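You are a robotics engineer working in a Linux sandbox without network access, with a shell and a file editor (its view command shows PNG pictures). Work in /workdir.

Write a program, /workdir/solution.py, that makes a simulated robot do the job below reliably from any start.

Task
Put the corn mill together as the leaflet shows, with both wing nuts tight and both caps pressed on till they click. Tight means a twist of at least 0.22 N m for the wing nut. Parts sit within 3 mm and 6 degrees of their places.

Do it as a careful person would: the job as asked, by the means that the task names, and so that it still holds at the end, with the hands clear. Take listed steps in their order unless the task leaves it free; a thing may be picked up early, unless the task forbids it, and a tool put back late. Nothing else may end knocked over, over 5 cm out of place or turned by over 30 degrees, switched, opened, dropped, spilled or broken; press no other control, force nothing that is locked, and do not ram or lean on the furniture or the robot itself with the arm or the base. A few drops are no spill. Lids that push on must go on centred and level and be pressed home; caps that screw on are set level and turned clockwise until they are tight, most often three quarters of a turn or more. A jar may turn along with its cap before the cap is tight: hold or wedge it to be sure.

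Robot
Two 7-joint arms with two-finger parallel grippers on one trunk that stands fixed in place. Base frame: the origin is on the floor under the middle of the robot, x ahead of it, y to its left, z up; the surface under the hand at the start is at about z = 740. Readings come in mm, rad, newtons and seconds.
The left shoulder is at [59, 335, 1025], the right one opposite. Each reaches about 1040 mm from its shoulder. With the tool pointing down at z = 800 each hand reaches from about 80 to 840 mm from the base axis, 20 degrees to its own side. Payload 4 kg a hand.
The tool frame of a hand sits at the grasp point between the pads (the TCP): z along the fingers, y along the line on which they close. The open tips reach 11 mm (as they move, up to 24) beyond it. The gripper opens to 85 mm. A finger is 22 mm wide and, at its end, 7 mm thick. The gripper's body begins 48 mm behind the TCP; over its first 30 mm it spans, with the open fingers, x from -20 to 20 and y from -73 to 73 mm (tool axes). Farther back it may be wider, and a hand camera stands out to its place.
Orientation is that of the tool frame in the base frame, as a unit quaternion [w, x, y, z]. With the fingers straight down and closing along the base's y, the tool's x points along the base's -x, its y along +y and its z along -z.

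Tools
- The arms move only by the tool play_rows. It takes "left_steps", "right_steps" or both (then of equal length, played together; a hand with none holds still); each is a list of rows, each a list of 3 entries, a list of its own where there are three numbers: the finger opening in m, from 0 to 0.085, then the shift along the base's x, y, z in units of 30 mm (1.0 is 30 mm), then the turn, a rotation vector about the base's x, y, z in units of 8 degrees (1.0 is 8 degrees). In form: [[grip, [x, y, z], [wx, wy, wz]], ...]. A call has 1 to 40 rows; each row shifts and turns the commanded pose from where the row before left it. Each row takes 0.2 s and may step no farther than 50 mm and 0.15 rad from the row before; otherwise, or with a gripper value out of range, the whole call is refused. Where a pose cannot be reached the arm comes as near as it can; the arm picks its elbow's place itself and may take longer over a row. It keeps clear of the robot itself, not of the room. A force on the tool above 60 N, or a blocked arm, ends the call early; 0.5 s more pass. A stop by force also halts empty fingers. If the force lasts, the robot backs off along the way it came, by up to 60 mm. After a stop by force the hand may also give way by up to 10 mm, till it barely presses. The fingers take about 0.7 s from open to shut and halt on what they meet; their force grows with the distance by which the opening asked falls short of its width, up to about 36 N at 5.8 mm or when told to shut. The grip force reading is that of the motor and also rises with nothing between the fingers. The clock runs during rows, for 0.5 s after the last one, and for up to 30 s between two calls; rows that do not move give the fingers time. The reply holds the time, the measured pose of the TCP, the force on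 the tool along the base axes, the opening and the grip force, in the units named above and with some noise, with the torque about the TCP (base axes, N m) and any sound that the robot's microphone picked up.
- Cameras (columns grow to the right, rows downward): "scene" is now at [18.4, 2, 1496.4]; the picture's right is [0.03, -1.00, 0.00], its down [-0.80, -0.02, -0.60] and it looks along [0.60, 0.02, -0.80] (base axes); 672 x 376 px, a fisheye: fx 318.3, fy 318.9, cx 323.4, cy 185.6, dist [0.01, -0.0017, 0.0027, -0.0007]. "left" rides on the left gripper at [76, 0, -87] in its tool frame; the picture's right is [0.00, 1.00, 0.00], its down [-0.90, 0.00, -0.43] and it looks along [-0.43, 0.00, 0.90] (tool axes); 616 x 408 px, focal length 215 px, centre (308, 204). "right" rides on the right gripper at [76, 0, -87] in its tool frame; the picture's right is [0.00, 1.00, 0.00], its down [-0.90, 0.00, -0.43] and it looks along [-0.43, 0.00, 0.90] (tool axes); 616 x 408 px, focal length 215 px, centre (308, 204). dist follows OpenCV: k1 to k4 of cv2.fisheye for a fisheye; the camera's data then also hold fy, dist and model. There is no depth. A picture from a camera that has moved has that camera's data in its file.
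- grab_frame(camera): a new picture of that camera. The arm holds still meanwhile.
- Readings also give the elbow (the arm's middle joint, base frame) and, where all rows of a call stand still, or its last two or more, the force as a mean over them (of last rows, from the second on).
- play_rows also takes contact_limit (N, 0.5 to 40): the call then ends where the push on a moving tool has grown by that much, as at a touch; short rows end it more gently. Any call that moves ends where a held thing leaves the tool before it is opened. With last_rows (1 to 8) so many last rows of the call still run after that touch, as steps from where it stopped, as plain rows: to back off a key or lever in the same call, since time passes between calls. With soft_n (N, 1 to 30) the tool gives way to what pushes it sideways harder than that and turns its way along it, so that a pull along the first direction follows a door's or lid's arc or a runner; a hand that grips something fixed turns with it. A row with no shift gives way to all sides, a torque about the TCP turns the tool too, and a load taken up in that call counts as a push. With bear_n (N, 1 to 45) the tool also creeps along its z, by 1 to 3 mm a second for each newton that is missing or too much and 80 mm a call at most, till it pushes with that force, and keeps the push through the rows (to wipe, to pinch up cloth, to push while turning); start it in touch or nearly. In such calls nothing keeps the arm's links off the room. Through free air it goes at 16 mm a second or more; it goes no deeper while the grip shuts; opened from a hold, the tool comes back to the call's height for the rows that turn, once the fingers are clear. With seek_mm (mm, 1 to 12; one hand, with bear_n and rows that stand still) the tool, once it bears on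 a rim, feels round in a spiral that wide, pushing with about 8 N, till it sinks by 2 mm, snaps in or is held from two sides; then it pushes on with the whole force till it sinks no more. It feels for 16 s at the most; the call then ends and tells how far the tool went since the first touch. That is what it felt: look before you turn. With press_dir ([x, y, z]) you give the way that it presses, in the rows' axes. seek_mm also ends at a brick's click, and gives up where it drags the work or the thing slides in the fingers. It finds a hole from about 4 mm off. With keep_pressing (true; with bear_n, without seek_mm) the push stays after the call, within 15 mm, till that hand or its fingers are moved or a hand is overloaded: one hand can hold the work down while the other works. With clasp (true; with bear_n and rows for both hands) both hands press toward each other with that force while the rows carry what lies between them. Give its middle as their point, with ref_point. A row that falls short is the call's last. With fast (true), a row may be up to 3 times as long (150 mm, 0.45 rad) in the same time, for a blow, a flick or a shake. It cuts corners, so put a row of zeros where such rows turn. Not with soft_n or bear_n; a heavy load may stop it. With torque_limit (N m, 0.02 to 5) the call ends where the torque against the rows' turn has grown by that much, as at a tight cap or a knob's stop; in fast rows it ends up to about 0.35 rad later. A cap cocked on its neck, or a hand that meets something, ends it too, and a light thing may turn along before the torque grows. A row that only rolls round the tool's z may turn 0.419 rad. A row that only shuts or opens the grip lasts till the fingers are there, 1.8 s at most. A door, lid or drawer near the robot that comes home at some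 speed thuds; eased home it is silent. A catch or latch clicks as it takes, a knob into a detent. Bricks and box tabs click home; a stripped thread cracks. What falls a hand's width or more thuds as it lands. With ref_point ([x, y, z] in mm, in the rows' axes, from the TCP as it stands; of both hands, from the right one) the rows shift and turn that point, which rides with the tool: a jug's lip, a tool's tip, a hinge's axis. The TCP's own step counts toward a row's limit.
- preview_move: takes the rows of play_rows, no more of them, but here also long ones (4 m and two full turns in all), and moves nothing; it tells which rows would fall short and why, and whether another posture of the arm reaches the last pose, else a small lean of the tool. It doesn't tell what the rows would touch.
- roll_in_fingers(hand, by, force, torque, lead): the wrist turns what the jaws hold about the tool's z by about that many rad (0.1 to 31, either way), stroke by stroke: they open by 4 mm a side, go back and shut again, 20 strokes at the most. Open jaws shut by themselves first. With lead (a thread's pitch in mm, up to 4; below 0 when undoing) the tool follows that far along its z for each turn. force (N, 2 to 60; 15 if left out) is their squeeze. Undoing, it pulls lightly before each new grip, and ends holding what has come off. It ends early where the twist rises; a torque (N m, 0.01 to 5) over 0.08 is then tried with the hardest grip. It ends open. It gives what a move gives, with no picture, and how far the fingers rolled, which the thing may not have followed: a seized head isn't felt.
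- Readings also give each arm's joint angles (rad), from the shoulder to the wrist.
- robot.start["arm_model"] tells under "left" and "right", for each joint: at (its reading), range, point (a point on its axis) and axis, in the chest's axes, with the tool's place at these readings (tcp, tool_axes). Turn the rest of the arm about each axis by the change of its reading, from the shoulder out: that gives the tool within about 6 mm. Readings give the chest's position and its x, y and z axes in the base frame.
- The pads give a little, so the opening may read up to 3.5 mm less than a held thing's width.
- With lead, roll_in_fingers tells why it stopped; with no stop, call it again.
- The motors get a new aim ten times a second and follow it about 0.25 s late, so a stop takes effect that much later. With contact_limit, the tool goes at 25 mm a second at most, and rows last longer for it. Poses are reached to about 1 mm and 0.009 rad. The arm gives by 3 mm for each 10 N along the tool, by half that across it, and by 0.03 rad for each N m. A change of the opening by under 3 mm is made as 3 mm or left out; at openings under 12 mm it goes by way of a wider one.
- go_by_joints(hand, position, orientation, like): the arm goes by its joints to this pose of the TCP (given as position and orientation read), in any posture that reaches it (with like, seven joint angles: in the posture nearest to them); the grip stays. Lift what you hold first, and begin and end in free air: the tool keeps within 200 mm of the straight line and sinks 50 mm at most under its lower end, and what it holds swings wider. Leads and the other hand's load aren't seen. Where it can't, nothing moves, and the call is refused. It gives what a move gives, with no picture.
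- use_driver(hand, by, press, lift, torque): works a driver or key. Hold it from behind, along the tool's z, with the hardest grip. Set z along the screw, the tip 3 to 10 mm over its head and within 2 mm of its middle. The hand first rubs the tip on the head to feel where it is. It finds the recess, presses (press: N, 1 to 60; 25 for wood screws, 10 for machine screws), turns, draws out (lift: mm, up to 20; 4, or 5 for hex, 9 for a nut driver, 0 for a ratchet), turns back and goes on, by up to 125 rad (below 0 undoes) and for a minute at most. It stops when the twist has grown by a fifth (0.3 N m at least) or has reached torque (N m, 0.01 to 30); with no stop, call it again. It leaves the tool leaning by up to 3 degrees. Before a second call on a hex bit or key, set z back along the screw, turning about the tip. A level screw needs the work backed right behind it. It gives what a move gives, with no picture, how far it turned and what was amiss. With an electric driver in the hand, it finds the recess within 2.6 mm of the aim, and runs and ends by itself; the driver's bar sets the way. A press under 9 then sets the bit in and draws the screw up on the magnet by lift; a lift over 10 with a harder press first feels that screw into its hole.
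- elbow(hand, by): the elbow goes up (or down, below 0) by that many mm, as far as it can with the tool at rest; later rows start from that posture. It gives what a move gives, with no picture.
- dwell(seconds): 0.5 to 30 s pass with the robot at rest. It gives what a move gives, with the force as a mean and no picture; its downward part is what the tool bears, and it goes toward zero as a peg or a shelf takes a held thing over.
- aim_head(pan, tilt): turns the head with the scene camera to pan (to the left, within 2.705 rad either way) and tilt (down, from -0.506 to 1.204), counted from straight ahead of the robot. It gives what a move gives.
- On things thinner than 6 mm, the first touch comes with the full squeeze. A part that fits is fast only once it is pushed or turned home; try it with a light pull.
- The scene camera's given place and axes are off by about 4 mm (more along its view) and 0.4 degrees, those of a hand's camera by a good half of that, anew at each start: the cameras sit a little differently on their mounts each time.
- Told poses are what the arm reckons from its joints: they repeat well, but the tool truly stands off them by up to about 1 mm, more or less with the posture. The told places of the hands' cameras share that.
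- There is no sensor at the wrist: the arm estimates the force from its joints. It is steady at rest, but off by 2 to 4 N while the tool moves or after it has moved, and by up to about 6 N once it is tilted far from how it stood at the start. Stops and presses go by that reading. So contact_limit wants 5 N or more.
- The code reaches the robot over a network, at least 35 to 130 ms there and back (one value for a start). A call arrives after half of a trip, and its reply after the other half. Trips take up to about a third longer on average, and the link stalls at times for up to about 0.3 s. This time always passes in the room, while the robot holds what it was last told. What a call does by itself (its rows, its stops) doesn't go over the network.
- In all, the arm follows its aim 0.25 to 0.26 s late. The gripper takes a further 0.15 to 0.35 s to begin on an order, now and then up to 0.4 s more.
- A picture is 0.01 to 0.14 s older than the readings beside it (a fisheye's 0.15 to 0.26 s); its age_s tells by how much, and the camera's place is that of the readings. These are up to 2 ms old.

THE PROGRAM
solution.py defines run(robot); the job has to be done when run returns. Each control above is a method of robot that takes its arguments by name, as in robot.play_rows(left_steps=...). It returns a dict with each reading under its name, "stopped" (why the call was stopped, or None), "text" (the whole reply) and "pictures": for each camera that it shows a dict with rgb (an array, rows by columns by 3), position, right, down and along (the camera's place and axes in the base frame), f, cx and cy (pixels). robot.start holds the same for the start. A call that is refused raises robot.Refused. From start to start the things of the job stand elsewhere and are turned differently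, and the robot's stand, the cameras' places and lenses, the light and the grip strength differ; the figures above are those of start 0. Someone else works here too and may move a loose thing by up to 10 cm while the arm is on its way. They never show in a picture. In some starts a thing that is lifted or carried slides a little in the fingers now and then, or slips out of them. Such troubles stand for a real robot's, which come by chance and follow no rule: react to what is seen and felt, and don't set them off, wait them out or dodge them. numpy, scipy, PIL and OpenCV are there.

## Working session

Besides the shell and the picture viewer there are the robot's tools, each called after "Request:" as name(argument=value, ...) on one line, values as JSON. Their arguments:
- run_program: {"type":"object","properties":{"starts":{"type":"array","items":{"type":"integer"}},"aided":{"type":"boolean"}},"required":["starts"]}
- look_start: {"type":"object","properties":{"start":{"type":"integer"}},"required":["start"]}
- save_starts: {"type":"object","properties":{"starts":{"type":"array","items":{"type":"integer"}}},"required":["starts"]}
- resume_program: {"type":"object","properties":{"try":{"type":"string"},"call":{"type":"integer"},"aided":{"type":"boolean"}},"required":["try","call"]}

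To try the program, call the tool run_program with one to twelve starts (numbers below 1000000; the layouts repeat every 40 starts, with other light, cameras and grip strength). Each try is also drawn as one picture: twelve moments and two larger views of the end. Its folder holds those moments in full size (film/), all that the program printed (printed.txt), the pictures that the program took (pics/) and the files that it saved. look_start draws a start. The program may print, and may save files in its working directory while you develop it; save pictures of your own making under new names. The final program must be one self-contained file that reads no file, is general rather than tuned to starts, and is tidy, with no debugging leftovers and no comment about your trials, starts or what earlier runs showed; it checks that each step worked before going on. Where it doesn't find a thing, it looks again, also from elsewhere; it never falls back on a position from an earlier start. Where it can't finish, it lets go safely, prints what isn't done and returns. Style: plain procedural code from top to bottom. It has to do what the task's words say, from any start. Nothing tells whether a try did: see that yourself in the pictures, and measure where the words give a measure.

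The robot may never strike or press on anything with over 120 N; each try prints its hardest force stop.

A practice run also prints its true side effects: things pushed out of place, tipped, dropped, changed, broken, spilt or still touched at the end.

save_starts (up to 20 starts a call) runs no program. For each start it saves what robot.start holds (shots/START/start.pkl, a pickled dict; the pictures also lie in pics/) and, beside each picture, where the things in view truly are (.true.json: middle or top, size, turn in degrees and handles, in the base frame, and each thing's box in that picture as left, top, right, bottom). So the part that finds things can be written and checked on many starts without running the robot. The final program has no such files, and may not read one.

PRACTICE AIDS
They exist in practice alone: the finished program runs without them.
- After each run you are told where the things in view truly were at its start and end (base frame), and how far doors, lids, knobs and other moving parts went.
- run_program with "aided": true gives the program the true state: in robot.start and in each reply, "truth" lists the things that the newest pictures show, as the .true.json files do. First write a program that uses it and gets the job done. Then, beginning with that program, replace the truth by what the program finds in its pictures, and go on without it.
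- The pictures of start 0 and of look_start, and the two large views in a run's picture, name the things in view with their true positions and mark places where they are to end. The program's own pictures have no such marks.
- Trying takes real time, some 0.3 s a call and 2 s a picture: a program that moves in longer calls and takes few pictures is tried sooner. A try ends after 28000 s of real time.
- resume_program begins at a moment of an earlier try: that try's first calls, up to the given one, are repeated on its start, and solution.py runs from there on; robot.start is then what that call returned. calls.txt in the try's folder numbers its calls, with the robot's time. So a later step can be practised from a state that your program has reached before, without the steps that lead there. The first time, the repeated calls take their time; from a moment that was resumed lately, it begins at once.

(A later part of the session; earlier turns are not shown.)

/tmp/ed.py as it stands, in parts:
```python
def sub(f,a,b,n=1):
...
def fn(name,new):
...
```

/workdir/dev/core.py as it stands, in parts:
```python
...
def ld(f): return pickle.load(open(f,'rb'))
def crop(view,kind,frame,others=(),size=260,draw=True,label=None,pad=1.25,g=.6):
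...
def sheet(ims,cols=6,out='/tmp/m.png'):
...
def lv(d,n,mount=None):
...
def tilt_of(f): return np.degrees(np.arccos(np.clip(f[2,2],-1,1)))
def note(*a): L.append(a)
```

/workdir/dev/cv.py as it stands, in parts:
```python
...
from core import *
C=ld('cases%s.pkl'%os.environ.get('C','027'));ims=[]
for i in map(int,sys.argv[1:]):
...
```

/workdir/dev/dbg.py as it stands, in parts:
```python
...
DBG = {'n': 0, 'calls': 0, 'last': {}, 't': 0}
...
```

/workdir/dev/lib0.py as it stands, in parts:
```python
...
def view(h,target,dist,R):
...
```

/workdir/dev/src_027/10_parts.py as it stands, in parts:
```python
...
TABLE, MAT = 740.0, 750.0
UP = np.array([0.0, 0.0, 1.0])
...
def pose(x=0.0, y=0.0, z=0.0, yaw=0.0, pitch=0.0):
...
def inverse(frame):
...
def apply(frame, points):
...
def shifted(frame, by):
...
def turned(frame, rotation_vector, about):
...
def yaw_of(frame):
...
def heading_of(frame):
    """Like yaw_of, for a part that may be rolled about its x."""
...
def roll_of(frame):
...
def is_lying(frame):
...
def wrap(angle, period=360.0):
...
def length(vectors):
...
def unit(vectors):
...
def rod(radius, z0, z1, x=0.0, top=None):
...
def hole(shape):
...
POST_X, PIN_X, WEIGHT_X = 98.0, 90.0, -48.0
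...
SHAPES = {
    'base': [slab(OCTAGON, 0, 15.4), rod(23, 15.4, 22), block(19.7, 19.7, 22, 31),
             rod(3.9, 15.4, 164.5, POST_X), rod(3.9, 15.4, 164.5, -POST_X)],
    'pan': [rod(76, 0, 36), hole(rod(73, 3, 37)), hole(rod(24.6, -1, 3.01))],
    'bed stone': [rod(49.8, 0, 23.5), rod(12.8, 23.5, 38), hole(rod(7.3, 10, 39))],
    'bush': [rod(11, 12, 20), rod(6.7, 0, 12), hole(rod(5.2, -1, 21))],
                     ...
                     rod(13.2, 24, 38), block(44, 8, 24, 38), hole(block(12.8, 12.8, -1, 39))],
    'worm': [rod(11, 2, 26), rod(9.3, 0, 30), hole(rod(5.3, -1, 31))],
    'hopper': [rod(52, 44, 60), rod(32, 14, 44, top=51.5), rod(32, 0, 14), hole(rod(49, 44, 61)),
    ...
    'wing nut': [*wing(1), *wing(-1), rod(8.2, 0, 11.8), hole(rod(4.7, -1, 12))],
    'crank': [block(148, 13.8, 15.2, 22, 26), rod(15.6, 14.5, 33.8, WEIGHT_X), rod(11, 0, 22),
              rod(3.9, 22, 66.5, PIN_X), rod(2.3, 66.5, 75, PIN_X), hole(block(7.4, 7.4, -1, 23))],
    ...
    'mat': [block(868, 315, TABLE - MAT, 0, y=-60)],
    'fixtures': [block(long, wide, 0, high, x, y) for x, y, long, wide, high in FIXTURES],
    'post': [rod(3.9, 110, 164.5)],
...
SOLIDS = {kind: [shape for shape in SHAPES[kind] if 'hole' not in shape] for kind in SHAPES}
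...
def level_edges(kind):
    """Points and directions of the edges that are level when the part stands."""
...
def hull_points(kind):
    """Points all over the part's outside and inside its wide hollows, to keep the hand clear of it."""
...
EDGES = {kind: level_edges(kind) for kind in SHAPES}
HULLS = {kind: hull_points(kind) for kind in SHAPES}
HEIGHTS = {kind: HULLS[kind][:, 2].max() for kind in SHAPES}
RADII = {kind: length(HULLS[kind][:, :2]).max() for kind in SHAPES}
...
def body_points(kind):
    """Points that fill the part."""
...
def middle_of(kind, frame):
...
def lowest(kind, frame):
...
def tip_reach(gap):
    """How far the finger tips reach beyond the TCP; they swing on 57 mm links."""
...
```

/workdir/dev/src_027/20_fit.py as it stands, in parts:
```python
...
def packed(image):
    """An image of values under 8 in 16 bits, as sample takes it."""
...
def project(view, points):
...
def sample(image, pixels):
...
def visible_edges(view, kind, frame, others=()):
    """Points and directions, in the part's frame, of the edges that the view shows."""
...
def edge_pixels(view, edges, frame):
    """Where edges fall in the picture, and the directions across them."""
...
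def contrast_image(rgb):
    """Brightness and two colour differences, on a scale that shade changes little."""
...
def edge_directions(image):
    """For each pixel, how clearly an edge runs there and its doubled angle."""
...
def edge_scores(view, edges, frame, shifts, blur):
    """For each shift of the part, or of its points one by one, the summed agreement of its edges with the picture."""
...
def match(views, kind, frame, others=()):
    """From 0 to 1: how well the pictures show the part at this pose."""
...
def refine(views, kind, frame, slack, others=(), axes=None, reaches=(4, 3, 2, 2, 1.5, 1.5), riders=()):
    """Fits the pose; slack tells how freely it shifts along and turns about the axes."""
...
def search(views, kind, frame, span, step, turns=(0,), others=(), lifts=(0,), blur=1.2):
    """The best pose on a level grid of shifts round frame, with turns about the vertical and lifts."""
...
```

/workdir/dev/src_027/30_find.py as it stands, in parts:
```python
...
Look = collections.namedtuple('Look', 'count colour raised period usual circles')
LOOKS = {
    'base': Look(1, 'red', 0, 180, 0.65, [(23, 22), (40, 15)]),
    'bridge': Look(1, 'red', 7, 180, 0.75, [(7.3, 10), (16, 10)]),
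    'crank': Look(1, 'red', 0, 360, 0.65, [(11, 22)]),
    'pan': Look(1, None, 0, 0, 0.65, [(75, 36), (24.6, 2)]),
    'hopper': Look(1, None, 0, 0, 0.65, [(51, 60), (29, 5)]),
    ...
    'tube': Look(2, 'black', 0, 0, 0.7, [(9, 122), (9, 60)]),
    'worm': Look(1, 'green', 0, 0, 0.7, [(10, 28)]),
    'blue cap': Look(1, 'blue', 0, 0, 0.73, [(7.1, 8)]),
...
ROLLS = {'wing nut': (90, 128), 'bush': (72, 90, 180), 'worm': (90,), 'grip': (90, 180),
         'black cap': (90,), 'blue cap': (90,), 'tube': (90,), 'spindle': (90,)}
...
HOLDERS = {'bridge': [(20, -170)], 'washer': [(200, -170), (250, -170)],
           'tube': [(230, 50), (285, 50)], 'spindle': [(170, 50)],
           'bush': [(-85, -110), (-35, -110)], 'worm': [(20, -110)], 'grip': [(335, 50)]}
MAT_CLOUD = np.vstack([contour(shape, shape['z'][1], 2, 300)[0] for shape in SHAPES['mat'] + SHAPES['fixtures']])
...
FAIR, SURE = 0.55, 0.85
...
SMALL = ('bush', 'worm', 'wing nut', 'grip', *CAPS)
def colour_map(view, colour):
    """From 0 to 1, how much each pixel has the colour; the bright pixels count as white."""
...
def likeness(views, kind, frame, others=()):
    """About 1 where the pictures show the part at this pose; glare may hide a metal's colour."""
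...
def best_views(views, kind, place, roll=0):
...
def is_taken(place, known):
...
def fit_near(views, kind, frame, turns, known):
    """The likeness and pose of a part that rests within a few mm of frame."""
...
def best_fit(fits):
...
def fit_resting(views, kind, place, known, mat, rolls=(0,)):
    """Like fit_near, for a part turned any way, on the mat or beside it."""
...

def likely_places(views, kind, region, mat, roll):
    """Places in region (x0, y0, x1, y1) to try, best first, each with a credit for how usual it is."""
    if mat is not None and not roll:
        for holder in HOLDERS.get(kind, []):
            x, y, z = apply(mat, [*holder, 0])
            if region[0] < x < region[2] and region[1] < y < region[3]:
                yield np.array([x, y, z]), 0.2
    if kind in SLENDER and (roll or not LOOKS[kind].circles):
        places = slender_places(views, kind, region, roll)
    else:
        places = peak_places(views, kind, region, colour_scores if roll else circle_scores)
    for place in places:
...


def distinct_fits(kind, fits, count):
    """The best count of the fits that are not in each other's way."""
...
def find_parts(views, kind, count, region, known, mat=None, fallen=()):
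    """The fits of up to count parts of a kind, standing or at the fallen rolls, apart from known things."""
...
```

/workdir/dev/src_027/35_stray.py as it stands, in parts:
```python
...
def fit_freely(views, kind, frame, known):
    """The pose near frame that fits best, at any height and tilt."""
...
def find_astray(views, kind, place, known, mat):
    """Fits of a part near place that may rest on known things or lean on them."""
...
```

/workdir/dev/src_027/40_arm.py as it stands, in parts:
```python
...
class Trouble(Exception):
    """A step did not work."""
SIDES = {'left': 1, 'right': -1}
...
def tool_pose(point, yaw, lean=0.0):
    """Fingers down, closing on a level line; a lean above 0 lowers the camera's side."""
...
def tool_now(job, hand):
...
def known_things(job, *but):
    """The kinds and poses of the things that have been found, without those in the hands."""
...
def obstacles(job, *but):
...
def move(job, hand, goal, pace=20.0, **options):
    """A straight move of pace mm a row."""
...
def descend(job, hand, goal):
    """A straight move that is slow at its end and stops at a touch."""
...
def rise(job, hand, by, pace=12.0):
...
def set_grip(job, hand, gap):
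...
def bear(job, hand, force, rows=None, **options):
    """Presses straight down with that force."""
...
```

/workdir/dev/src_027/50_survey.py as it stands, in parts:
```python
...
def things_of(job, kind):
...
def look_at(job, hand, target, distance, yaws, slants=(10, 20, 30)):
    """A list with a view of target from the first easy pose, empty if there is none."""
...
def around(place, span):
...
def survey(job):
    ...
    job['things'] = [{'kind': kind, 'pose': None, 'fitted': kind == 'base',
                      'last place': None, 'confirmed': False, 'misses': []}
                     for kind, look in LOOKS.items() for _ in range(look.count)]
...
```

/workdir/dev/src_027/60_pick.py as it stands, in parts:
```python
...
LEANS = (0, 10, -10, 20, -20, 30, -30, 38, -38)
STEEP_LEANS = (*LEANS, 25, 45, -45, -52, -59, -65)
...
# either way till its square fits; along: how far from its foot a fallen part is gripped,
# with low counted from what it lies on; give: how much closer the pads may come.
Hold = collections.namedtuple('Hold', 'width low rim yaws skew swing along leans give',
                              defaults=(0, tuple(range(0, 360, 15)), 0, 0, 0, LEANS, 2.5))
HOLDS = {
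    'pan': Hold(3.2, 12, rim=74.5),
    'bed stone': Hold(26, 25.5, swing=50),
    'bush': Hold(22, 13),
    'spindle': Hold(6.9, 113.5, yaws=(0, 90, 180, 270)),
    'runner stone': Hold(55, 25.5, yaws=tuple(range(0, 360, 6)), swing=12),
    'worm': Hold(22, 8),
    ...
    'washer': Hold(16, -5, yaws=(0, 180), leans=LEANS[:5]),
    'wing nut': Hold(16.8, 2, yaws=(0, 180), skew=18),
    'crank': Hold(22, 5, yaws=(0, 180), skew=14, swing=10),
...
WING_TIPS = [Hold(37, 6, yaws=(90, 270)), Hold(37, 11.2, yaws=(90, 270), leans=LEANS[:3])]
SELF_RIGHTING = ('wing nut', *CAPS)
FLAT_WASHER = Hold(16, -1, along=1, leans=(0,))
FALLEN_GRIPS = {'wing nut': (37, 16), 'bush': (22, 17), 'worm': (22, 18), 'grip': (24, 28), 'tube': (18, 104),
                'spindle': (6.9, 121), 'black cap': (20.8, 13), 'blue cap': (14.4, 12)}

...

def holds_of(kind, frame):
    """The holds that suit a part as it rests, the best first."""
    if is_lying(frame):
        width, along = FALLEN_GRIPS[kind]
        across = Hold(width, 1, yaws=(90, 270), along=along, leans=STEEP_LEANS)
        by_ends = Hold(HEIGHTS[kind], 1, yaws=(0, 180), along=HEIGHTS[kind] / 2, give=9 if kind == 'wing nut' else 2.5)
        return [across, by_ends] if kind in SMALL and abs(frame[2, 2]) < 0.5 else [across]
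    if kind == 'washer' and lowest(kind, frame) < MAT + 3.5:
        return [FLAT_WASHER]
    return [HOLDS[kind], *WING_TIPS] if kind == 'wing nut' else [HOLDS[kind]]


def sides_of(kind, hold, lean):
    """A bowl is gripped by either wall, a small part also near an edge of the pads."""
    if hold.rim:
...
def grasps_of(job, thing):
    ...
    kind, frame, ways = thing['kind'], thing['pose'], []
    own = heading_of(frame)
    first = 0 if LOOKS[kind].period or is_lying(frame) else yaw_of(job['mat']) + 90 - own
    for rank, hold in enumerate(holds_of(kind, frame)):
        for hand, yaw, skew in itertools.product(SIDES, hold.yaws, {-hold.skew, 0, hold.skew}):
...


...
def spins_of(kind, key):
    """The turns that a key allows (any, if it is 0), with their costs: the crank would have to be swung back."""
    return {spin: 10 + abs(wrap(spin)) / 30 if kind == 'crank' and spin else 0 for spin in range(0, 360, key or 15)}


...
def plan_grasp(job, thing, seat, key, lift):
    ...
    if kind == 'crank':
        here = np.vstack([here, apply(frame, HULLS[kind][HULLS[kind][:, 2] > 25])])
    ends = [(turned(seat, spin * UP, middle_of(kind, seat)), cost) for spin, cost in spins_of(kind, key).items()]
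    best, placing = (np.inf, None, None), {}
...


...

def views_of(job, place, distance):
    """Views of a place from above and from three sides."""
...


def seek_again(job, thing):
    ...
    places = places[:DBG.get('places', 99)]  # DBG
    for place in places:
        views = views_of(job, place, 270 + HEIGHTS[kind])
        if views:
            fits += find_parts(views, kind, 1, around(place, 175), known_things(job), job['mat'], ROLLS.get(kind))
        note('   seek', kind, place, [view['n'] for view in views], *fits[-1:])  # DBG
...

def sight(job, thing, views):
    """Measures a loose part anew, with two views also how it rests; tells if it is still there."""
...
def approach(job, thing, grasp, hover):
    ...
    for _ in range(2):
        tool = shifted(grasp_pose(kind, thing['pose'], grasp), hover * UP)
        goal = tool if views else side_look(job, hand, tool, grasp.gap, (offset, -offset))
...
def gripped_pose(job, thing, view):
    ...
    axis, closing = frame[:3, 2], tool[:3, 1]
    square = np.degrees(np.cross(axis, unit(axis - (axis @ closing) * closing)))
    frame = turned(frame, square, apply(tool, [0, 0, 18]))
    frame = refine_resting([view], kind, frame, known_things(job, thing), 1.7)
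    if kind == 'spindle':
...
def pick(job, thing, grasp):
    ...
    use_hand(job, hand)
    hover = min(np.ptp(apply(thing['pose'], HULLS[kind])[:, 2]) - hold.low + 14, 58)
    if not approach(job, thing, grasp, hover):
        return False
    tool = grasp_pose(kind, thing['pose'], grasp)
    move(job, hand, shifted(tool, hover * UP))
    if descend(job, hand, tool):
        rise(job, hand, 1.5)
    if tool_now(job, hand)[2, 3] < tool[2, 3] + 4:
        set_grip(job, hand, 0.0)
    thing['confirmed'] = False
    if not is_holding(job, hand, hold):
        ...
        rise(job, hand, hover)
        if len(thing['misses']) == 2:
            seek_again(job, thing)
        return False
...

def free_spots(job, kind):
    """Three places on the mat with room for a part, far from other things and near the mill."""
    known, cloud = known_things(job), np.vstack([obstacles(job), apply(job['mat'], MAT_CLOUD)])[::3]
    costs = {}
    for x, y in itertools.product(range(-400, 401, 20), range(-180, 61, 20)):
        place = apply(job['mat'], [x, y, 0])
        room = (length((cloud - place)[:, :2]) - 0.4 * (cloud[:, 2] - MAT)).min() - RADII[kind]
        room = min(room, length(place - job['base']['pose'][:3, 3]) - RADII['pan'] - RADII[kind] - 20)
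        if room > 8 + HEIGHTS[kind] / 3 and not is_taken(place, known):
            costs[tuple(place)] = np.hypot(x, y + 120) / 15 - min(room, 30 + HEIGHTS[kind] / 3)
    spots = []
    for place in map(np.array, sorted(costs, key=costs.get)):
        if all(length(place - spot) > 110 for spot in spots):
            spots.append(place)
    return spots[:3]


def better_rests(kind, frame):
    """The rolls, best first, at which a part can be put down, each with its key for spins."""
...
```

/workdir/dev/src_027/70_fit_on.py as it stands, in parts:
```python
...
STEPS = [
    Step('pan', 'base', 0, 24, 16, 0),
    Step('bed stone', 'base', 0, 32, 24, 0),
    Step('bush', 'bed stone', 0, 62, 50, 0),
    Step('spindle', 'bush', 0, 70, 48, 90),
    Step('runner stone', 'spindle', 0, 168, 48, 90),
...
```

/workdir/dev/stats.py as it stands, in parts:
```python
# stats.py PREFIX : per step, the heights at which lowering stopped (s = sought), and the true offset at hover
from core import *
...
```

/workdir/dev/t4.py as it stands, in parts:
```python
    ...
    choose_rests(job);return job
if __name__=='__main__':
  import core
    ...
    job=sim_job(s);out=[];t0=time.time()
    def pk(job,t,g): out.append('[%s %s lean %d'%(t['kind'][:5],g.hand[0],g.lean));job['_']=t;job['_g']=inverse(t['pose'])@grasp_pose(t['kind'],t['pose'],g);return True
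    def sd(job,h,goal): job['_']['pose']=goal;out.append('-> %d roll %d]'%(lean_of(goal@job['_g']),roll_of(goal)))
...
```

```bash
cd /workdir/dev; export OMP_NUM_THREADS=1; cat > t15.py <<'E'
from core import *
import core
def setshape(k,sh):
    SHAPES[k]=sh;SOLIDS[k]=[s for s in sh if 'hole' not in s];EDGES[k]=level_edges(k);HULLS[k]=hull_points(k);body_points.cache_clear()
def tm(k,f): return apply(f,(HULLS[k].max(0)+HULLS[k].min(0))/2)
C=ld('cases027.pkl');ROLLS['crank']=(90,270,180);F=[]
for i in (30,31,32):
    c=C[i];V=[lv(c['d'],n) for n in c['close']]
    s,f=best_fit(find_astray(V,'crank',np.r_[c['c'][:2],MAT],c['known'],c['mat']));print(i,s,tm('crank',f)-c['c'],roll_of(f),f[2,0]);F.append((V,f,c['known']))
sh=list(SHAPES['crank'])
for z0 in (0,2,3,4,5,6,7,8,9,10,12,14.5):
    sh[1]=rod(15.6,z0,33.8,WEIGHT_X);setshape('crank',sh)
    print(z0,[round(match(V,'crank',fit_freely(V,'crank',f,kn),kn),3) for V,f,kn in F])
sh[1]=rod(15.6,4,33.8,WEIGHT_X);setshape('crank',sh)
sheet([crop(v,'crank',fit_freely(V,'crank',f,kn),size=330,draw=j==1,pad=1.05) for V,f,kn in F for j,v in enumerate(V[:2])],3)
E
python3 t15.py
```

```text
30 0.6919022163611014 [-2.07  1.02 -1.5 ] -93.16166715736335 -0.03479346844697423
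31 0.7778096003864245 [ 1.54 -1.12  1.6 ] 90.27607872941279 -0.05528973246158978
32 0.7732212731931747 [ 0.44 -0.93 -2.35] 89.4500441374305 -0.07081773966934249
0 [np.float64(0.431), np.float64(0.469), np.float64(0.463)]
2 [np.float64(0.432), np.float64(0.473), np.float64(0.475)]
3 [np.float64(0.433), np.float64(0.475), np.float64(0.482)]
4 [np.float64(0.438), np.float64(0.479), np.float64(0.489)]
5 [np.float64(0.437), np.float64(0.482), np.float64(0.499)]
6 [np.float64(0.436), np.float64(0.485), np.float64(0.506)]
7 [np.float64(0.439), np.float64(0.494), np.float64(0.504)]
8 [np.float64(0.47), np.float64(0.506), np.float64(0.503)]
9 [np.float64(0.507), np.float64(0.533), np.float64(0.508)]
10 [np.float64(0.52), np.float64(0.552), np.float64(0.515)]
12 [np.float64(0.517), np.float64(0.561), np.float64(0.534)]
14.5 [np.float64(0.472), np.float64(0.519), np.float64(0.519)]
```

View /tmp/m.png

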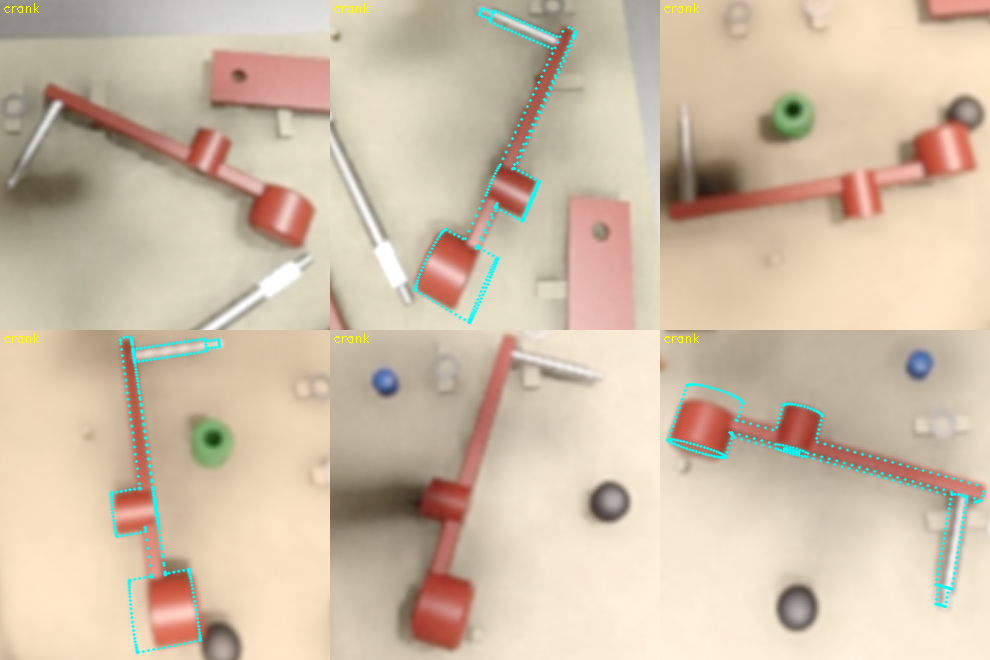

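```bash
cd /workdir/dev; export OMP_NUM_THREADS=1; python3 - <<'E'
from ed import *
sub('10',"rod(15.6, 14.5, 33.8, WEIGHT_X)","rod(15.6, 11.7, 33.8, WEIGHT_X)")
E
cat > t15.py <<'E'
from core import *
import re
def setshape(k,sh):
    SHAPES[k]=sh;SOLIDS[k]=[s for s in sh if 'hole' not in s];EDGES[k]=level_edges(k)
D=[]
for d in sorted(glob.glob('/workdir/runs/027*')):
    job=ld(d+'/ck0.pkl');n=job[3];job=job[0];V=[lv(d,i) for i in range(1,n+1)];V=[lv(d,v['n'],job['mounts'][v['hand']]) for v in V]
    w=things_of(job,'worm')[0];t=[t for v in V for t in v['truth'] if t['name']=='feed worm'][-1]
    D.append((best_views(V,'worm',w['pose'][:3,3]),w['pose'],known_things(job,w),np.array(t['centre'])))
old=SHAPES['worm']
for name,sh in (('old',old),('9.3',[rod(9.3,0,30),hole(rod(5.3,-1,31))]),('9.6',[rod(9.6,0,30),hole(rod(5.3,-1,31))]),('9',[rod(9,0,30),hole(rod(5.3,-1,31))])):
    setshape('worm',sh);R=[fit_near(V,'worm',f,(0,),kn) for V,f,kn,c in D]
    print(name,np.array([s for s,f in R]),np.array([length((f[:2,3]-d[3][:2])) for (s,f),d in zip(R,D)]))
E
python3 t15.py; grep -h -A12 "== step 5h" /workdir/runs/02[47]*/log.txt | grep -E "load|home" | head -20; grep -h "gripped worm" /workdir/runs/02[47]*/log.txt | cut -c1-120 | head -30
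```

```text
old [1.07 1.02 1.06 1.02 1.07 1.07 1.05 1.1  0.99 1.1  1.09 1.02] [0.79 0.32 0.75 1.07 0.55 1.52 0.35 0.29 0.59 0.88 1.04 0.58]
9.3 [1.01 0.98 0.97 0.97 0.99 0.97 0.99 1.01 0.93 1.04 1.04 0.97] [0.91 0.3  0.64 0.84 0.46 1.29 0.22 0.52 0.54 0.74 0.76 0.9 ]
9.6 [1.03 1.   0.99 0.99 1.02 1.   1.02 1.03 0.94 1.06 1.06 0.99] [0.8  0.19 0.6  1.04 0.47 1.46 0.04 0.34 0.53 0.91 0.86 0.82]
9 [0.99 0.95 0.95 0.95 0.96 0.95 0.95 1.   0.9  1.01 1.01 0.95] [1.04 0.34 0.63 0.75 0.5  1.14 0.43 0.65 0.54 0.64 0.75 0.95]
   load 65 slide 5 gain 0.1 
   load 66 slide 6 gain 0.03 
   home 67 0.6455
   load 54 slide 2 gain 0 
   load 55 slide 2.5 gain -0 
   home 56 0.7658
   load 61 slide 0 gain 0 
   load 62 slide -0.5 gain 0 
   home 63 0.4449
   load 54 slide 0 gain 0 
   load 55 slide 0 gain 0 
   home 56 0.5194
   load 54 slide 1 gain 0 
   load 55 slide -2 gain 0 
   home 56 1.027
   load 54 slide 0 gain 0 
   load 55 slide -0.5 gain 0 
   home 56 0.4184
   load 54 slide 0 gain 0 
   load 55 slide -0.5 gain 0 
   gripped worm 64 21.6 moved [-0.07 0.48 0. ] held [-12.65 -0. 32.19] 0.62
   gripped worm 53 21.6 moved [ 0.18 -0.48 0. ] held [-13.05 0.57 32.53] 0.68
   gripped worm 60 22.4 moved [ 0.87 0.26 -0. ] held [12.12 0.21 32.59] 0.41
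   gripped worm 53 22.4 moved [ 0.67 -0.51 -0. ] held [12.51 -0.23 32.62] 0.58
   gripped worm 53 22.3 moved [ 0.1 -0.02 -0. ] held [-12.42 0.06 31.76] 0.77
   gripped worm 53 22.5 moved [ 0.1 -0.04 0. ] held [13.09 0.12 32.18] 0.43
   gripped worm 53 21.8 moved [-0.3 -0.32 -0. ] held [12.12 0.11 32.96] 0.61
   gripped worm 60 22.4 moved [0.44 0.19 0. ] held [12.23 0.09 32.41] 0.49
   gripped worm 53 22.3 moved [-0.05 -0.03 -0. ] held [-12.69 0.19 32.38] 0.66
   gripped worm 58 21.6 moved [ 0. -0.37 -0. ] held [13.11 -0.07 32.39] 0.43
   gripped worm 32 22.3 moved [ 0.02 -0.67 0. ] held [ 0.21 -0.31 31.6 ] 0.19
   gripped worm 57 22.5 moved [0.43 0.03 0. ] held [ 6.35 -0.06 32.69] 0.16
   gripped worm 54 21.6 moved [-0.17 -0.02 -0. ] held [12.87 0.33 32.06] 0.55
   gripped worm 51 22.3 moved [-0.35 -0.09 -0. ] held [ 0.23 -0.26 31.6 ] 0.19
   gripped worm 19 21.6 moved [-0.03 0.1 0. ] held [ 0.14 0.09 32.4 ] 0.37
   gripped worm 55 21.6 moved [-0.37 -0.3 -0. ] held [-0.17 -0.09 31.6 ] 0.18
   gripped worm 46 22.4 moved [ 0.37 -0.18 -0. ] held [ 6. 0.06 32.55] 0.21
   gripped worm 52 22.4 moved [ 0.48 -0.05 -0. ] held [ 6.37 0.34 32.49] 0.26
   gripped worm 86 21.6 moved [ 0.35 -0.28 0. ] held [12.07 -0.14 31.95] 0.26
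   gripped worm 53 22.3 moved [-0.52 0.25 -0. ] held [-12.99 0.27 31.98] 0.63
   gripped worm 62 22 moved [ 0.16 0.15 -0. ] held [-13.01 0.48 32.18] 0.7
```

```bash
cd /workdir/dev; export OMP_NUM_THREADS=1; cat > src/35_stray.py <<'E'


# ---------------------------------------------------------------- finding a part that rests on other things

GRID, MARGIN = 3.0, 40
TWO_ENDED = ('tube', 'worm', 'washer', 'bridge')
STEEPEST = {'pan': 45, 'bed stone': 50, 'runner stone': 50, 'hopper': 100, 'spindle': 120, 'washer': 25,
            'tube': 90, 'worm': 90}


def flipped(kind, frame):
    return frame @ pose(z=HEIGHTS[kind], pitch=180)


def squared(kind, frame):
    """A pose that looks the same, with a two-ended part the right way up and a round part's x level."""
    if kind in TWO_ENDED and frame[2, 2] < -0.1:
        frame = flipped(kind, frame)
    if not LOOKS[kind].period or kind == 'spindle' and is_lying(frame):
        frame = frame @ pose(yaw=np.degrees(np.arctan2(-frame[2, 0], frame[2, 1])))
    return frame


def without_known(view, known):
    """A copy of a view in which the edges of known things count for nothing."""
    field = edge_directions(contrast_image(np.float32(view['rgb']) / 4096))
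    for thing in known:
        edges = visible_edges(view, *thing, [other for other in known if other is not thing])
        spacing, onward = max(RADII[thing[0]] / 36, 1.5), np.c_[edges[:, 3:], 0 * edges[:, 3:]]
        edges = np.vstack([edges + along * onward for along in np.arange(-spacing, spacing, 0.7)])
        pixels, across = edge_pixels(view, edges, thing[1])
        doubled = np.c_[across[:, 0] ** 2 - across[:, 1] ** 2, 2 * across[:, 0] * across[:, 1]]
        for aside in np.arange(-2, 2.1, 0.67):
            x, y = np.clip(np.rint(pixels + aside * across), 0, np.array(field.shape[1::-1]) - 1).astype(int).T
            field[y, x] *= ((unit(field[y, x]) * doubled).sum(1) < 0.5)[:, None]
    return dict(view, fields={blur: packed(cv2.GaussianBlur(field, (0, 0), blur)) for blur in (0.5, 1.2)})


def relief(points, corner, size):
    """The height of the highest point in each cell of a square grid."""
    cells = np.floor((points[:, :2] - corner) / GRID).astype(int)
    inside = ((cells >= 0) & (cells < size)).all(1)
    heights = np.full((size, size), -np.inf, np.float32)
    np.maximum.at(heights, tuple(cells[inside].T), np.float32(points[inside, 2]))
    return heights


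def attitudes(kind, level):
    """The turns about its middle, level ones or tilted ones, at which to look for a part."""
    step = min(np.degrees(8 / max(RADII[kind], HEIGHTS[kind] / 2)), 24)
    rolls, pitches = (0, *{**ROLLS, 'crank': (90, 180, 270), 'bridge': (90,)}.get(kind, ())), (0,)
    if not level and kind in ('crank', 'bridge'):
        pitches = (8, -8, 17, -17, 27, -27)
    elif not level:
        rolls = np.arange(STEEPEST.get(kind, 160), 0, -step)
        pitches = (0, 35, -35) if kind == 'wing nut' else (0,)
    for roll, pitch in itertools.product(rolls, pitches):
        share = 1 if kind in ('crank', 'bridge', 'wing nut') else abs(np.sin(np.radians(roll)))
        for yaw in np.linspace(0, 360, int(360 * share / step) + 1, endpoint=False):
            yield pose(yaw=yaw, pitch=pitch) @ turned(pose(z=-HEIGHTS[kind] / 2), [roll, 0, 0], np.zeros(3))


def resting_shifts(kind, attitude, ground, corner):
    """The shifts that set a part on the ground, a relief, with its weight between the points that bear it."""
    points = apply(attitude, body_points(kind))
    reach = int(abs(points[:, :2]).max() / GRID) + 1
    under = relief(points * [1, 1, -1], -(reach + 0.5) * GRID, 2 * reach + 1)
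    x, y = np.nonzero(under > -np.inf)
    x, y = x[::len(x) // 500 + 1], y[::len(x) // 500 + 1]
    size = len(ground) - 2 * MARGIN
    heights = np.lib.stride_tricks.sliding_window_view(ground, (size, size))[x + MARGIN - reach, y + MARGIN - reach]
    heights = heights.reshape(len(x), -1) + under[x, y, None]
    levels = heights.max(0)
    ways = np.array([pose(yaw=yaw)[:2, 0] for yaw in heading_of(attitude) + np.arange(0, 360, 45)])
    beyond = ways @ ((np.c_[x, y] - reach) * GRID - points[:, :2].mean(0)).T > -GRID
    steady = (np.float32(beyond) @ np.float32(heights > levels - 4.5)).all(0)
    cells = np.mgrid[:size, :size].reshape(2, -1).T
    return np.c_[corner + (cells + MARGIN + 0.5) * GRID, levels][steady]


def rough_fits(views, kind, place, ground, corner, level):
    """For each attitude, the score and pose of the best place on the ground."""
    for attitude in attitudes(kind, level):
        shifts = resting_shifts(kind, attitude, ground, corner) - place
        frame, weights = shifted(attitude, place), np.ones(len(shifts))
        if LOOKS[kind].colour and len(shifts):
            points = apply(frame, body_points(kind)[::len(body_points(kind)) // 12]) + shifts[:, None]
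            shares = [sample(colour_map(view, LOOKS[kind].colour), project(view, points)) for view in views]
            weights = 0.3 + np.mean(shares, (0, 2))
            best = np.argsort(-weights)[:300]
            shifts, weights = shifts[best], weights[best]
        if len(shifts):
            edges = [visible_edges(view, kind, frame) for view in views]
            edges = [shown[::len(shown) // 70 + 1] for shown in edges]
            scores = weights * sum(edge_scores(view, shown, frame, shifts, 1.2) for view, shown in zip(views, edges))
            yield scores.max() / max(sum(map(len, edges)), 12), shifted(frame, shifts[scores.argmax()])


def fit_freely(views, bare, kind, frame, known):
    """The best fit near frame at any height and tilt; bare are the views without the known things' edges."""
    slack = [4, 4, 4, 8, 8, 8 * bool(LOOKS[kind].period)]
    frame = refine(views, kind, frame, slack, known, frame @ pose(z=HEIGHTS[kind] / 2), (4, 4, 3, 3, 2, 2, 1.5))
    return likeness(views + bare, kind, frame, known), squared(kind, frame)


def find_astray(views, bare, kind, place, span, scene):
    """Fits of a part within span of place that may rest on the things of the scene or lean on them."""
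    half, fits = int(span / GRID) + MARGIN, []
    corner = place[:2] - half * GRID
    ground = relief(np.vstack([apply(frame, body_points(name)) for name, frame in scene]), corner, 2 * half)
    ground = np.maximum(ground + 2, TABLE + 1)
    for level in (True, False):
        rough = rough_fits(bare, kind, np.r_[place[:2], MAT + 40], ground, corner, level)
        for _, frame in sorted(rough, key=lambda fit: -fit[0])[:8]:
            fits.append(fit_freely(views, bare, kind, frame, scene[2:]))
        if fits and best_fit(fits)[0] > SURE:
            break
    return fits


def fit_on_guide(views, bare, kind, seat, known):
    """The fit of a part that has come down its guide, to its seat or nearly."""
    turns = range(0, LOOKS[kind].period or 1, 5) if kind != 'bridge' else (0,)
    frame = search(bare, kind, seat, 4, 2, turns, known, range(0, 25, 2))
    frame = refine(views, kind, frame, [2, 2, 1, 0, 0, 3 * bool(LOOKS[kind].period)], known)
    score, askew = fit_freely(views, bare, kind, frame, known)
    return best_fit([(likeness(views + bare, kind, frame, known), frame), (score - 0.1, askew)])
E
cat > src/55_seek.py <<'E'


# ---------------------------------------------------------------- looking for a lost part

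def views_of(job, place, distance):
    """Views of a place from above and from three sides."""
    hands = sorted(SIDES, reverse=bool(place[1] < job['base']['pose'][1, 3]))
    views = []
    for hand, yaws in itertools.product(hands, ((180, 150, 210), (90, 60, 30), (270, 240, 0))):
        if hand == hands[0] or len(views) < 2:
            views += look_at(job, hand, place, distance, yaws) or look_at(job, hand, place, distance + 110, yaws)
    return views


def scene_of(job, *but):
    return [('mat', job['mat']), ('fixtures', job['mat']), *known_things(job, *but)]


def with_strays(job, thing, views, place, span, fits):
    """The fits of a part on the mat, together with those on its guide and on other things."""
    kind, seat, scene = thing['kind'], thing['seat'], scene_of(job)
    bare = [without_known(view, scene) for view in views]
    if seat is not None and length(seat[:2, 3] - place[:2]) < span:
        fits = [*fits, fit_on_guide(views, bare, kind, seat, scene[2:])]
        note('      on guide', *fits[-1])  # DBG
    if not fits or best_fit(fits)[0] < SURE:
        fits = fits + [(score - 0.1, frame) for score, frame in find_astray(views, bare, kind, place, span, scene)]
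    return fits


def look_closer(job, thing, fit):
    """A part's fit anew, by views from close by."""
    kind, place, known = thing['kind'], middle_of(thing['kind'], fit[1]), known_things(job)
    views = views_of(job, place, 160 + RADII[kind] + HEIGHTS[kind] / 2)
    if not views:
        return fit
    fit = fit_resting(views, kind, np.r_[place[:2], MAT], known, job['mat'], (0, *ROLLS.get(kind, ())))
    fits = [] if is_taken(middle_of(kind, fit[1]), known) else [fit]
    fits = with_strays(job, thing, views, place, 15 + max(RADII[kind], HEIGHTS[kind]) / 2, fits)
    note('      closer', [view['n'] for view in views], *fit, *best_fit([(0.0, fit[1]), *fits]))  # DBG
    return best_fit([(0.0, fit[1]), *fits])


def seek_again(job, thing):
    """Looks for a part that is not where it was: round that place, then all over the mat."""
    kind, last, fits, tried = thing['kind'], thing['pose'], [], []
    if last is not None:
        thing['pose'], thing['last place'] = None, middle_of(kind, last)
    places = [apply(job['mat'], [x, y, 0]) for x in (380, 190, 0, -190, -380) for y in (-150, 40)]
    if thing['last place'] is not None:
        near = np.r_[thing['last place'][:2], MAT]
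        places = [near, *sorted(places, key=lambda place: length(place - near))]
    for count, place in enumerate(places):
        views, guesses = views_of(job, place, 270 + HEIGHTS[kind]), []
        if views:
            guesses = find_parts(views, kind, 1, around(place, 175), known_things(job), job['mat'], ROLLS.get(kind))
            guesses = distinct_fits(kind, with_strays(job, thing, views, place, 135, guesses), 2)
        note('   seek', kind, place, [view['n'] for view in views], *guesses)  # DBG
        for score, frame in guesses:
            if score > max([FAIR - 0.1] + [fit[0] - 0.15 for fit in fits]) and not is_taken(middle_of(kind, frame), tried):
                score, frame = look_closer(job, thing, (score, frame))
                missed = last is not None and is_taken(middle_of(kind, frame), [(kind, last)])
                fits.append((score - 0.05 * len(thing['misses']) * missed, frame))
                tried.append((kind, frame))
        if fits and best_fit(fits)[0] > SURE - 0.1 - 0.02 * count:
            break
    if not fits or best_fit(fits)[0] < FAIR - 0.1:
        raise Trouble(f'the {kind} is not to be found')
    thing['pose'], thing['confirmed'] = best_fit(fits)[1], True
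    if last is None or length(middle_of(kind, thing['pose']) - middle_of(kind, last)) > 4:
        thing['misses'] = []
E
python3 - <<'E'
from ed import *
import re
p='/workdir/dev/src/60_pick.py';s=open(p).read()
a=s.index('def views_of');b=s.index('def sight(');open(p,'w').write(s[:a]+s[b:])
sub('10',"'worm': [rod(11, 2, 26), rod(9.3, 0, 30), hole(rod(5.3, -1, 31))],","'worm': [rod(9.6, 0, 30), hole(rod(5.3, -1, 31))],")
sub('10',"HEIGHTS = {kind","# The worm's thread stands out from its core, but shows no steady edges.\nHULLS['worm'][:, :2] *= 11 / 9.6\nHEIGHTS = {kind")
sub('30',"'worm': Look(1, 'green', 0, 0, 0.7,","'worm': Look(1, 'green', 0, 0, 0.62,")
sub('30',"""    for place in places:
        if mat is None or apply(inverse(mat), place)[1] > HULLS['mat'][:, 1].min() - 40:
            yield place, -0.1 if roll else 0.0
""","""    for place in places:
        if mat is None or is_open_ground(apply(inverse(mat), place)):
            yield place, -0.1 if roll else 0.0
""")
sub('30',"def likely_places(",'''def is_open_ground(place):
    """If a place in the mat's frame is neither off the table's front nor in the spindle's socket."""
    return place[1] > HULLS['mat'][:, 1].min() - 40 and length(place[:2] - HOLDERS['spindle'][0]) > 12


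def likely_places(''')
sub('50',"'last place': None, 'confirmed'","'seat': None, 'last place': None, 'confirmed'")
E
cat > t14.py <<'E'
from core import *
import core,re
def tm(k,f): return apply(f,(HULLS[k].max(0)+HULLS[k].min(0))/2)
C=ld('cases%s.pkl'%os.environ.get('C','027'))
if __name__=='__main__':
  if len(sys.argv)<2: print('; '.join('%d %s %s %s t%d'%(i,c['kind'][:5],c['d'].split('start')[1],c['rel'].astype(int).tolist(),c['tilt']) for i,c in enumerate(C) if c['result']!='first').replace(', ',','))
  for i in map(int,sys.argv[1:]):
    c=C[i];V=[lv(c['d'],n) for n in c.get('close') or c['sets'][-1]];t0=time.time();k=c['kind']
    base=c['known'][0][1];scene=[('mat',c['mat']),('fixtures',c['mat'])]+c['known'];B=[without_known(v,scene) for v in V]
    if os.environ.get('G'):
        st=min([s for s in STEPS if s.kind==k],key=lambda s:length(c['rel']-[s.x,0,s.seat+HEIGHTS[k]/2]))
        seat=base@pose(st.x,0,st.seat);s,f=fit_on_guide(V,B,k,seat,c['known'])
        print(i,k,'true off',(c['c']-tm(k,seat)).round(),'t',c['tilt'],'score %.2f bare %.2f'%(s,likeness(B,k,f,c['known'])),(tm(k,f)-tm(k,seat)).round(1),'tilt %d'%tilt_of(f),flush=True);continue
    fits=find_astray(V,B,k,c['c']+[5,-7,0],15+max(RADII[k],HEIGHTS[k])/2,scene)
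    fits=sorted(fits,key=lambda f:-f[0])
    s,f=fits[0];bad=[round(s,2) for (s,f) in fits if length(tm(k,f)-c['c'])>20][:1]
    print(i,k,len(V),'score %.2f'%s,'err',(tm(k,f)-c['c']).round(),'tilt %d/%d'%(tilt_of(f),c['tilt']),'wrong',*bad,'%ds'%(time.time()-t0),flush=True)
E
G=1 python3 t14.py 1 2 14 17 41 42 48 51 53 54 59 66 68 > /tmp/a & G=1 python3 t14.py 84 94 95 101 103 19 24 46 62 80 90 98 56 65 > /tmp/b; wait; cat /tmp/a /tmp/b
```

```text
1 bed stone true off [0. 1. 9.] t 3 score 0.82 bare 0.74 [0.7 1.9 8.2] tilt 0
2 bed stone true off [1. 0. 9.] t 3 score 0.78 bare 0.73 [ 1.9 -0.6  7. ] tilt 0
14 bridge true off [0. 0. 0.] t 0 score 0.80 bare 0.66 [-0.3  0.1  0. ] tilt 0
17 bush true off [1. 1. 0.] t 0 score 0.76 bare 0.38 [ 0.3 -0.   0.8] tilt 0
41 hopper true off [-2. -1.  0.] t 0 score 0.96 bare 0.83 [-2.3 -1.9 -0. ] tilt 0
42 hopper true off [-15. -12.   8.] t 18 score 0.36 bare 0.31 [-4.9 -4.8 13.8] tilt 0
48 pan true off [0. 0. 0.] t 0 score 1.01 bare 0.75 [-1.  -0.1  0.4] tilt 0
51 pan true off [-6. -0.  6.] t 6 score 1.03 bare 0.98 [-5.9  0.1  6.5] tilt 5
53 runner stone true off [-2. -1.  0.] t 0 score 0.93 bare 0.80 [-1.5 -0.6  0.1] tilt 0
54 runner stone true off [-5.  1.  0.] t 0 score 0.77 bare 0.67 [-5.7  1.7  1.4] tilt 0
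59 spindle true off [-1. -0.  0.] t 0 score 0.68 bare 0.59 [-0.3 -1.6  3.5] tilt 0
66 tube true off [0. 0. 0.] t 0 score 0.85 bare 0.80 [-0.5  0.1 -0.1] tilt 0
68 tube true off [-0.  1.  0.] t 0 score 0.87 bare 0.82 [0.1 0.6 0. ] tilt 0
84 washer true off [  0.   0. -10.] t 0 score 1.04 bare 1.00 [ 0.2 -0.4 -6.8] tilt 2
94 wing nut true off [ 0.  0. -0.] t 0 score 1.03 bare 0.88 [-0.6 -0.3  1.9] tilt 0
95 wing nut true off [-1. -0. -0.] t 0 score 1.10 bare 0.92 [-0.1  0.5 -0.6] tilt 0
101 worm true off [-1. -0. -1.] t 1 score 0.45 bare 0.36 [-0.2  0.5  1. ] tilt 0
103 worm true off [ 2.  1. -1.] t 1 score 0.66 bare 0.49 [-0.   0.5  1.8] tilt 0
19 bush true off [34. -7. -2.] t 180 score 0.05 bare 0.06 [-1.5 -3.5 18.2] tilt 0
24 bush true off [ 60.   1. -12.] t 18 score 0.44 bare 0.40 [ 4.   1.  -1.4] tilt 0
46 hopper true off [-61.  27. -42.] t 78 score 0.05 bare 0.05 [-3.9 -3.8 -0. ] tilt 0
62 tube true off [ 21. -31. -42.] t 63 score 0.21 bare 0.15 [ 3.9  3.8 -0.4] tilt 0
80 washer true off [  25.   50. -132.] t 180 score 0.08 bare 0.08 [4.  0.  5.9] tilt 0
90 wing nut true off [   0.  -15. -141.] t 0 score 0.08 bare 0.07 [-4.  -2.  22.2] tilt 0
98 worm true off [-48.  16. -76.] t 90 score 0.01 bare 0.01 [ 3.9 -2.1 23.8] tilt 0
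56 spindle true off [  75. -104. -118.] t 97 score -0.13 bare -0.12 [-2.  -3.5 23.9] tilt 0
65 tube true off [-39. -57. -20.] t 81 score 0.06 bare 0.02 [ 5.  -3.2 -0.4] tilt 0
```

```bash
cd /workdir/dev; export OMP_NUM_THREADS=1; python3 - <<'E'
from ed import *
sub('30',"'worm': Look(1, 'green', 0, 0, 0.62,","'worm': Look(1, 'green', 0, 0, 0.53,")
sub('60',"""# with low counted from what it lies on; give: how much closer the pads may come.
Hold = collections.namedtuple('Hold', 'width low rim yaws skew swing along leans give',
                              defaults=(0, tuple(range(0, 360, 15)), 0, 0, 0, LEANS, 2.5))""",
"""# with low counted from what it lies on; give: how much closer the pads may come; x: where
# on a long part.
Hold = collections.namedtuple('Hold', 'width low rim yaws skew swing along leans give x',
                              defaults=(0, tuple(range(0, 360, 15)), 0, 0, 0, LEANS, 2.5, 0))""")
sub('60',"FLAT_WASHER = Hold(16, -1, along=1, leans=(0,))","""FLAT_WASHER = Hold(16, -1, leans=(0,))
COUNTERWEIGHT = Hold(31.5, 2.5, yaws=(90, 270), along=33, leans=(25, 30, 38, 45, -45, -52, -59), x=WEIGHT_X)""")
sub('60',"""'spindle': (6.9, 121), 'black cap': (20.8, 13), 'blue cap': (14.4, 12)}""","""'spindle': (9.8, 62), 'crank': (22, -1), 'black cap': (20.8, 13), 'blue cap': (14.4, 12)}""")
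fn('holds_of','''
def holds_of(kind, frame):
    """The holds that suit a part as it rests, the best first."""
    if kind == 'crank' and abs(frame[2, 2]) < 0.8:
        return [COUNTERWEIGHT]
    if is_lying(frame) and kind in FALLEN_GRIPS:
        width, along = FALLEN_GRIPS[kind]
        across = Hold(width, 1, yaws=(90, 270), along=along, leans=STEEP_LEANS)
        by_ends = Hold(HEIGHTS[kind], 1, yaws=(0, 180), along=HEIGHTS[kind] / 2, give=9 if kind == 'wing nut' else 2.5)
        return [across, by_ends] if kind in SMALL and abs(frame[2, 2]) < 0.5 else [across]
    if kind == 'washer' and abs(lowest(kind, frame) - MAT - LOOKS[kind].raised) > 3.5:
        return [FLAT_WASHER]
    return [HOLDS[kind], *WING_TIPS] if kind == 'wing nut' else [HOLDS[kind]]
''')
fn('grasp_pose','''
def grasp_pose(kind, frame, grasp, back=0.0):
    """The tool's pose for gripping a part that rests at frame, or that far back on its way in."""
    hold, yaw, lean = grasp.hold, heading_of(frame) + grasp.yaw, np.radians(grasp.lean)
    height = hold.low + 6 * np.cos(lean) + 11 * abs(np.sin(lean))
    if hold.along:
        x, y, z = apply(frame, [hold.x, 0, hold.along])
        pads = pose(x, y, max(lowest(kind, frame) + height, z - 4), yaw)
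    else:
        ahead, _, upward = apply(pose(yaw=-yaw), frame[:3, 2])
        pads = pose(*apply(frame, height * UP), yaw, np.degrees(np.arctan2(ahead, upward)))
    aside = [0, grasp.side * hold.rim, back] if hold.rim else [6 * grasp.side or 3.6 * np.sign(lean), 0, 0]
    tool = pads @ tool_pose(aside, 0, grasp.lean) @ pose(z=6 - tip_reach(hold.width))
    return tool if hold.rim else shifted(tool, back * UP)
''')
sub('60',"""    own = heading_of(frame)
    first = 0 if LOOKS[kind].period or is_lying(frame) else yaw_of(job['mat']) + 90 - own
""","""    own, (x, y, upward) = heading_of(frame), frame[:3, 2]
    usual = np.degrees(np.arctan2(y, x)) if upward < 0.995 else yaw_of(job['mat']) + 90
    first = 0 if LOOKS[kind].period or is_lying(frame) else usual - own
""")
sub('60',"""    return {spin: 10 + abs(wrap(spin)) / 30 if kind == 'crank' and spin else 0 for spin in range(0, 360, key or 15)}""",
"""    swung = kind == 'crank' and key == 90
    return {spin: 10 + abs(wrap(spin)) / 30 if swung and spin else 0 for spin in range(0, 360, key or 15)}""")
sub('60',"""        here = np.vstack([here, apply(frame, HULLS[kind][HULLS[kind][:, 2] > 25])])
""","""        x, _, z = HULLS[kind].T
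        here = np.vstack([here, apply(frame, HULLS[kind][(z > 25) & (abs(x - hold.x) > 20)])])
""")
sub('60',"tool = shifted(grasp_pose(kind, thing['pose'], grasp), hover * UP)","tool = grasp_pose(kind, thing['pose'], grasp, hover)")
sub('60',"""    square = np.degrees(np.cross(axis, unit(axis - (axis @ closing) * closing)))
    frame = turned(frame, square, apply(tool, [0, 0, 18]))
""","""    endwise = (axis @ closing) * closing
    square = np.degrees(np.cross(axis, unit(max(endwise, axis - endwise, key=length))))
    frame = turned(frame, square, apply(tool, [0, 0, 18]))
""")
sub('60',"""    hover = min(np.ptp(apply(thing['pose'], HULLS[kind])[:, 2]) - hold.low + 14, 58)
""","""    high = np.ptp(apply(thing['pose'], HULLS[kind])[:, 2]) if hold.along else HEIGHTS[kind]
    hover = min(high - hold.low + 14, 58)
""")
sub('60',"""    move(job, hand, shifted(tool, hover * UP))
    if descend(job, hand, tool):
        rise(job, hand, 1.5)
    if tool_now(job, hand)[2, 3] < tool[2, 3] + 4:
        set_grip(job, hand, 0.0)
""","""    move(job, hand, grasp_pose(kind, thing['pose'], grasp, hover))
    if descend(job, hand, tool):
        rise(job, hand, 1.5)
    if hold == FLAT_WASHER:
        bear(job, hand, 7, keep_pressing=True)
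    if length((tool_now(job, hand) - tool)[:3, 3]) < 4.5:
        set_grip(job, hand, 0.0)
""")
sub('60',"""        if len(thing['misses']) == 2:
""","""        if len(thing['misses']) % 2 == 0:
""")
fn('free_spots','''
def free_spots(job, kind):
    """Three places on the mat with room for a part, far from other things and near the mill."""
    foot = length(HULLS[kind][HULLS[kind][:, 2] < 11, :2]).max() if kind == 'crank' else RADII[kind]
    clouds = [(obstacles(job)[::3], RADII[kind]), (apply(job['mat'], MAT_CLOUD)[::3], foot)]
    known, costs = known_things(job), {}
    for x, y in itertools.product(range(-400, 401, 20), range(-180, 61, 20)):
        place = apply(job['mat'], [x, y, 0])
        room = min((length((cloud - place)[:, :2]) - 0.4 * (cloud[:, 2] - MAT)).min() - own for cloud, own in clouds)
        room = min(room, length(place - job['base']['pose'][:3, 3]) - RADII['pan'] - RADII[kind] - 20)
        if room > 8 + HEIGHTS[kind] / 3 - 50 * (kind == 'crank') and not is_taken(place, known):
            costs[tuple(place)] = np.hypot(x, y + 120) / 15 - min(room, 30 + HEIGHTS[kind] / 3)
    spots = []
    for place in map(np.array, sorted(costs, key=costs.get)):
        if all(length(place - spot) > 110 for spot in spots):
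            spots.append(place)
    return spots[:3]
''')
E
cat t4.py
```

```text
# t4.py RUN... : plans all steps offline from a run's survey
from core import *
class R: pass
def sim_job(r):
    f='/workdir/runs/%s/ck0.pkl'%r
    old=ld(f)[0] if os.path.exists(f) and not os.path.exists('/tmp/job_%s.pkl'%r) else ld('/tmp/job_%s.pkl'%r)
    job=dict(old)
    for a in job['arms'].values(): a.setdefault('neighbour',np.zeros((0,3)))
    for t in job['things']: t.update({'misses':[],'confirmed':False,'last place':None})
    if os.environ.get('SEED'):
        rng=np.random.default_rng(int(os.environ['SEED'])*100+int(r.split('start')[1]));b=job['base']['pose']
        M=pose(rng.uniform(455,745),rng.uniform(-10,200),MAT,rng.uniform(-97,-83))@inverse(b);job['mat']=M@job['mat']
        for t in job['things']: t['pose']=M@t['pose']
    choose_rests(job);return job
if __name__=='__main__':
  import core
  for s in sys.argv[1:]:
    job=sim_job(s);out=[];t0=time.time()
    def pk(job,t,g): out.append('[%s %s lean %d'%(t['kind'][:5],g.hand[0],g.lean));job['_']=t;job['_g']=inverse(t['pose'])@grasp_pose(t['kind'],t['pose'],g);return True
    def sd(job,h,goal): job['_']['pose']=goal;out.append('-> %d roll %d]'%(lean_of(goal@job['_g']),roll_of(goal)))
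    core.pick=pk;core.set_down=sd
    clear_round_mill(job)
    for st in STEPS:
        for _ in range(4):
            c,p,t=min([(*plan_fitting(job,t,st),t) for t in things_of(job,st.kind) if not t['fitted']],key=lambda a:a[0])
            if p: break
            try: rearrange(job,t)
            except Trouble: break
        if not p or c>5.5: out.append(st.kind[:5]+(':NONE' if not p else ':%s%d/%.0f'%(p.hand[0],p.lean,c)))
        if p: job['at work']=p[0]
        t['pose']=seat_pose(job,st,st.seat);t['fitted']=True
        if st.kind in('wing nut',)+CAPS:
            try: out.append('%d'%length(easiest_slant(job,apply(t['pose'],15*UP))[1]))
            except Trouble: out.append('X')
    print(s,job['base']['pose'][:2,3].round(),' '.join(out),round(time.time()-t0),'s',flush=True)
```

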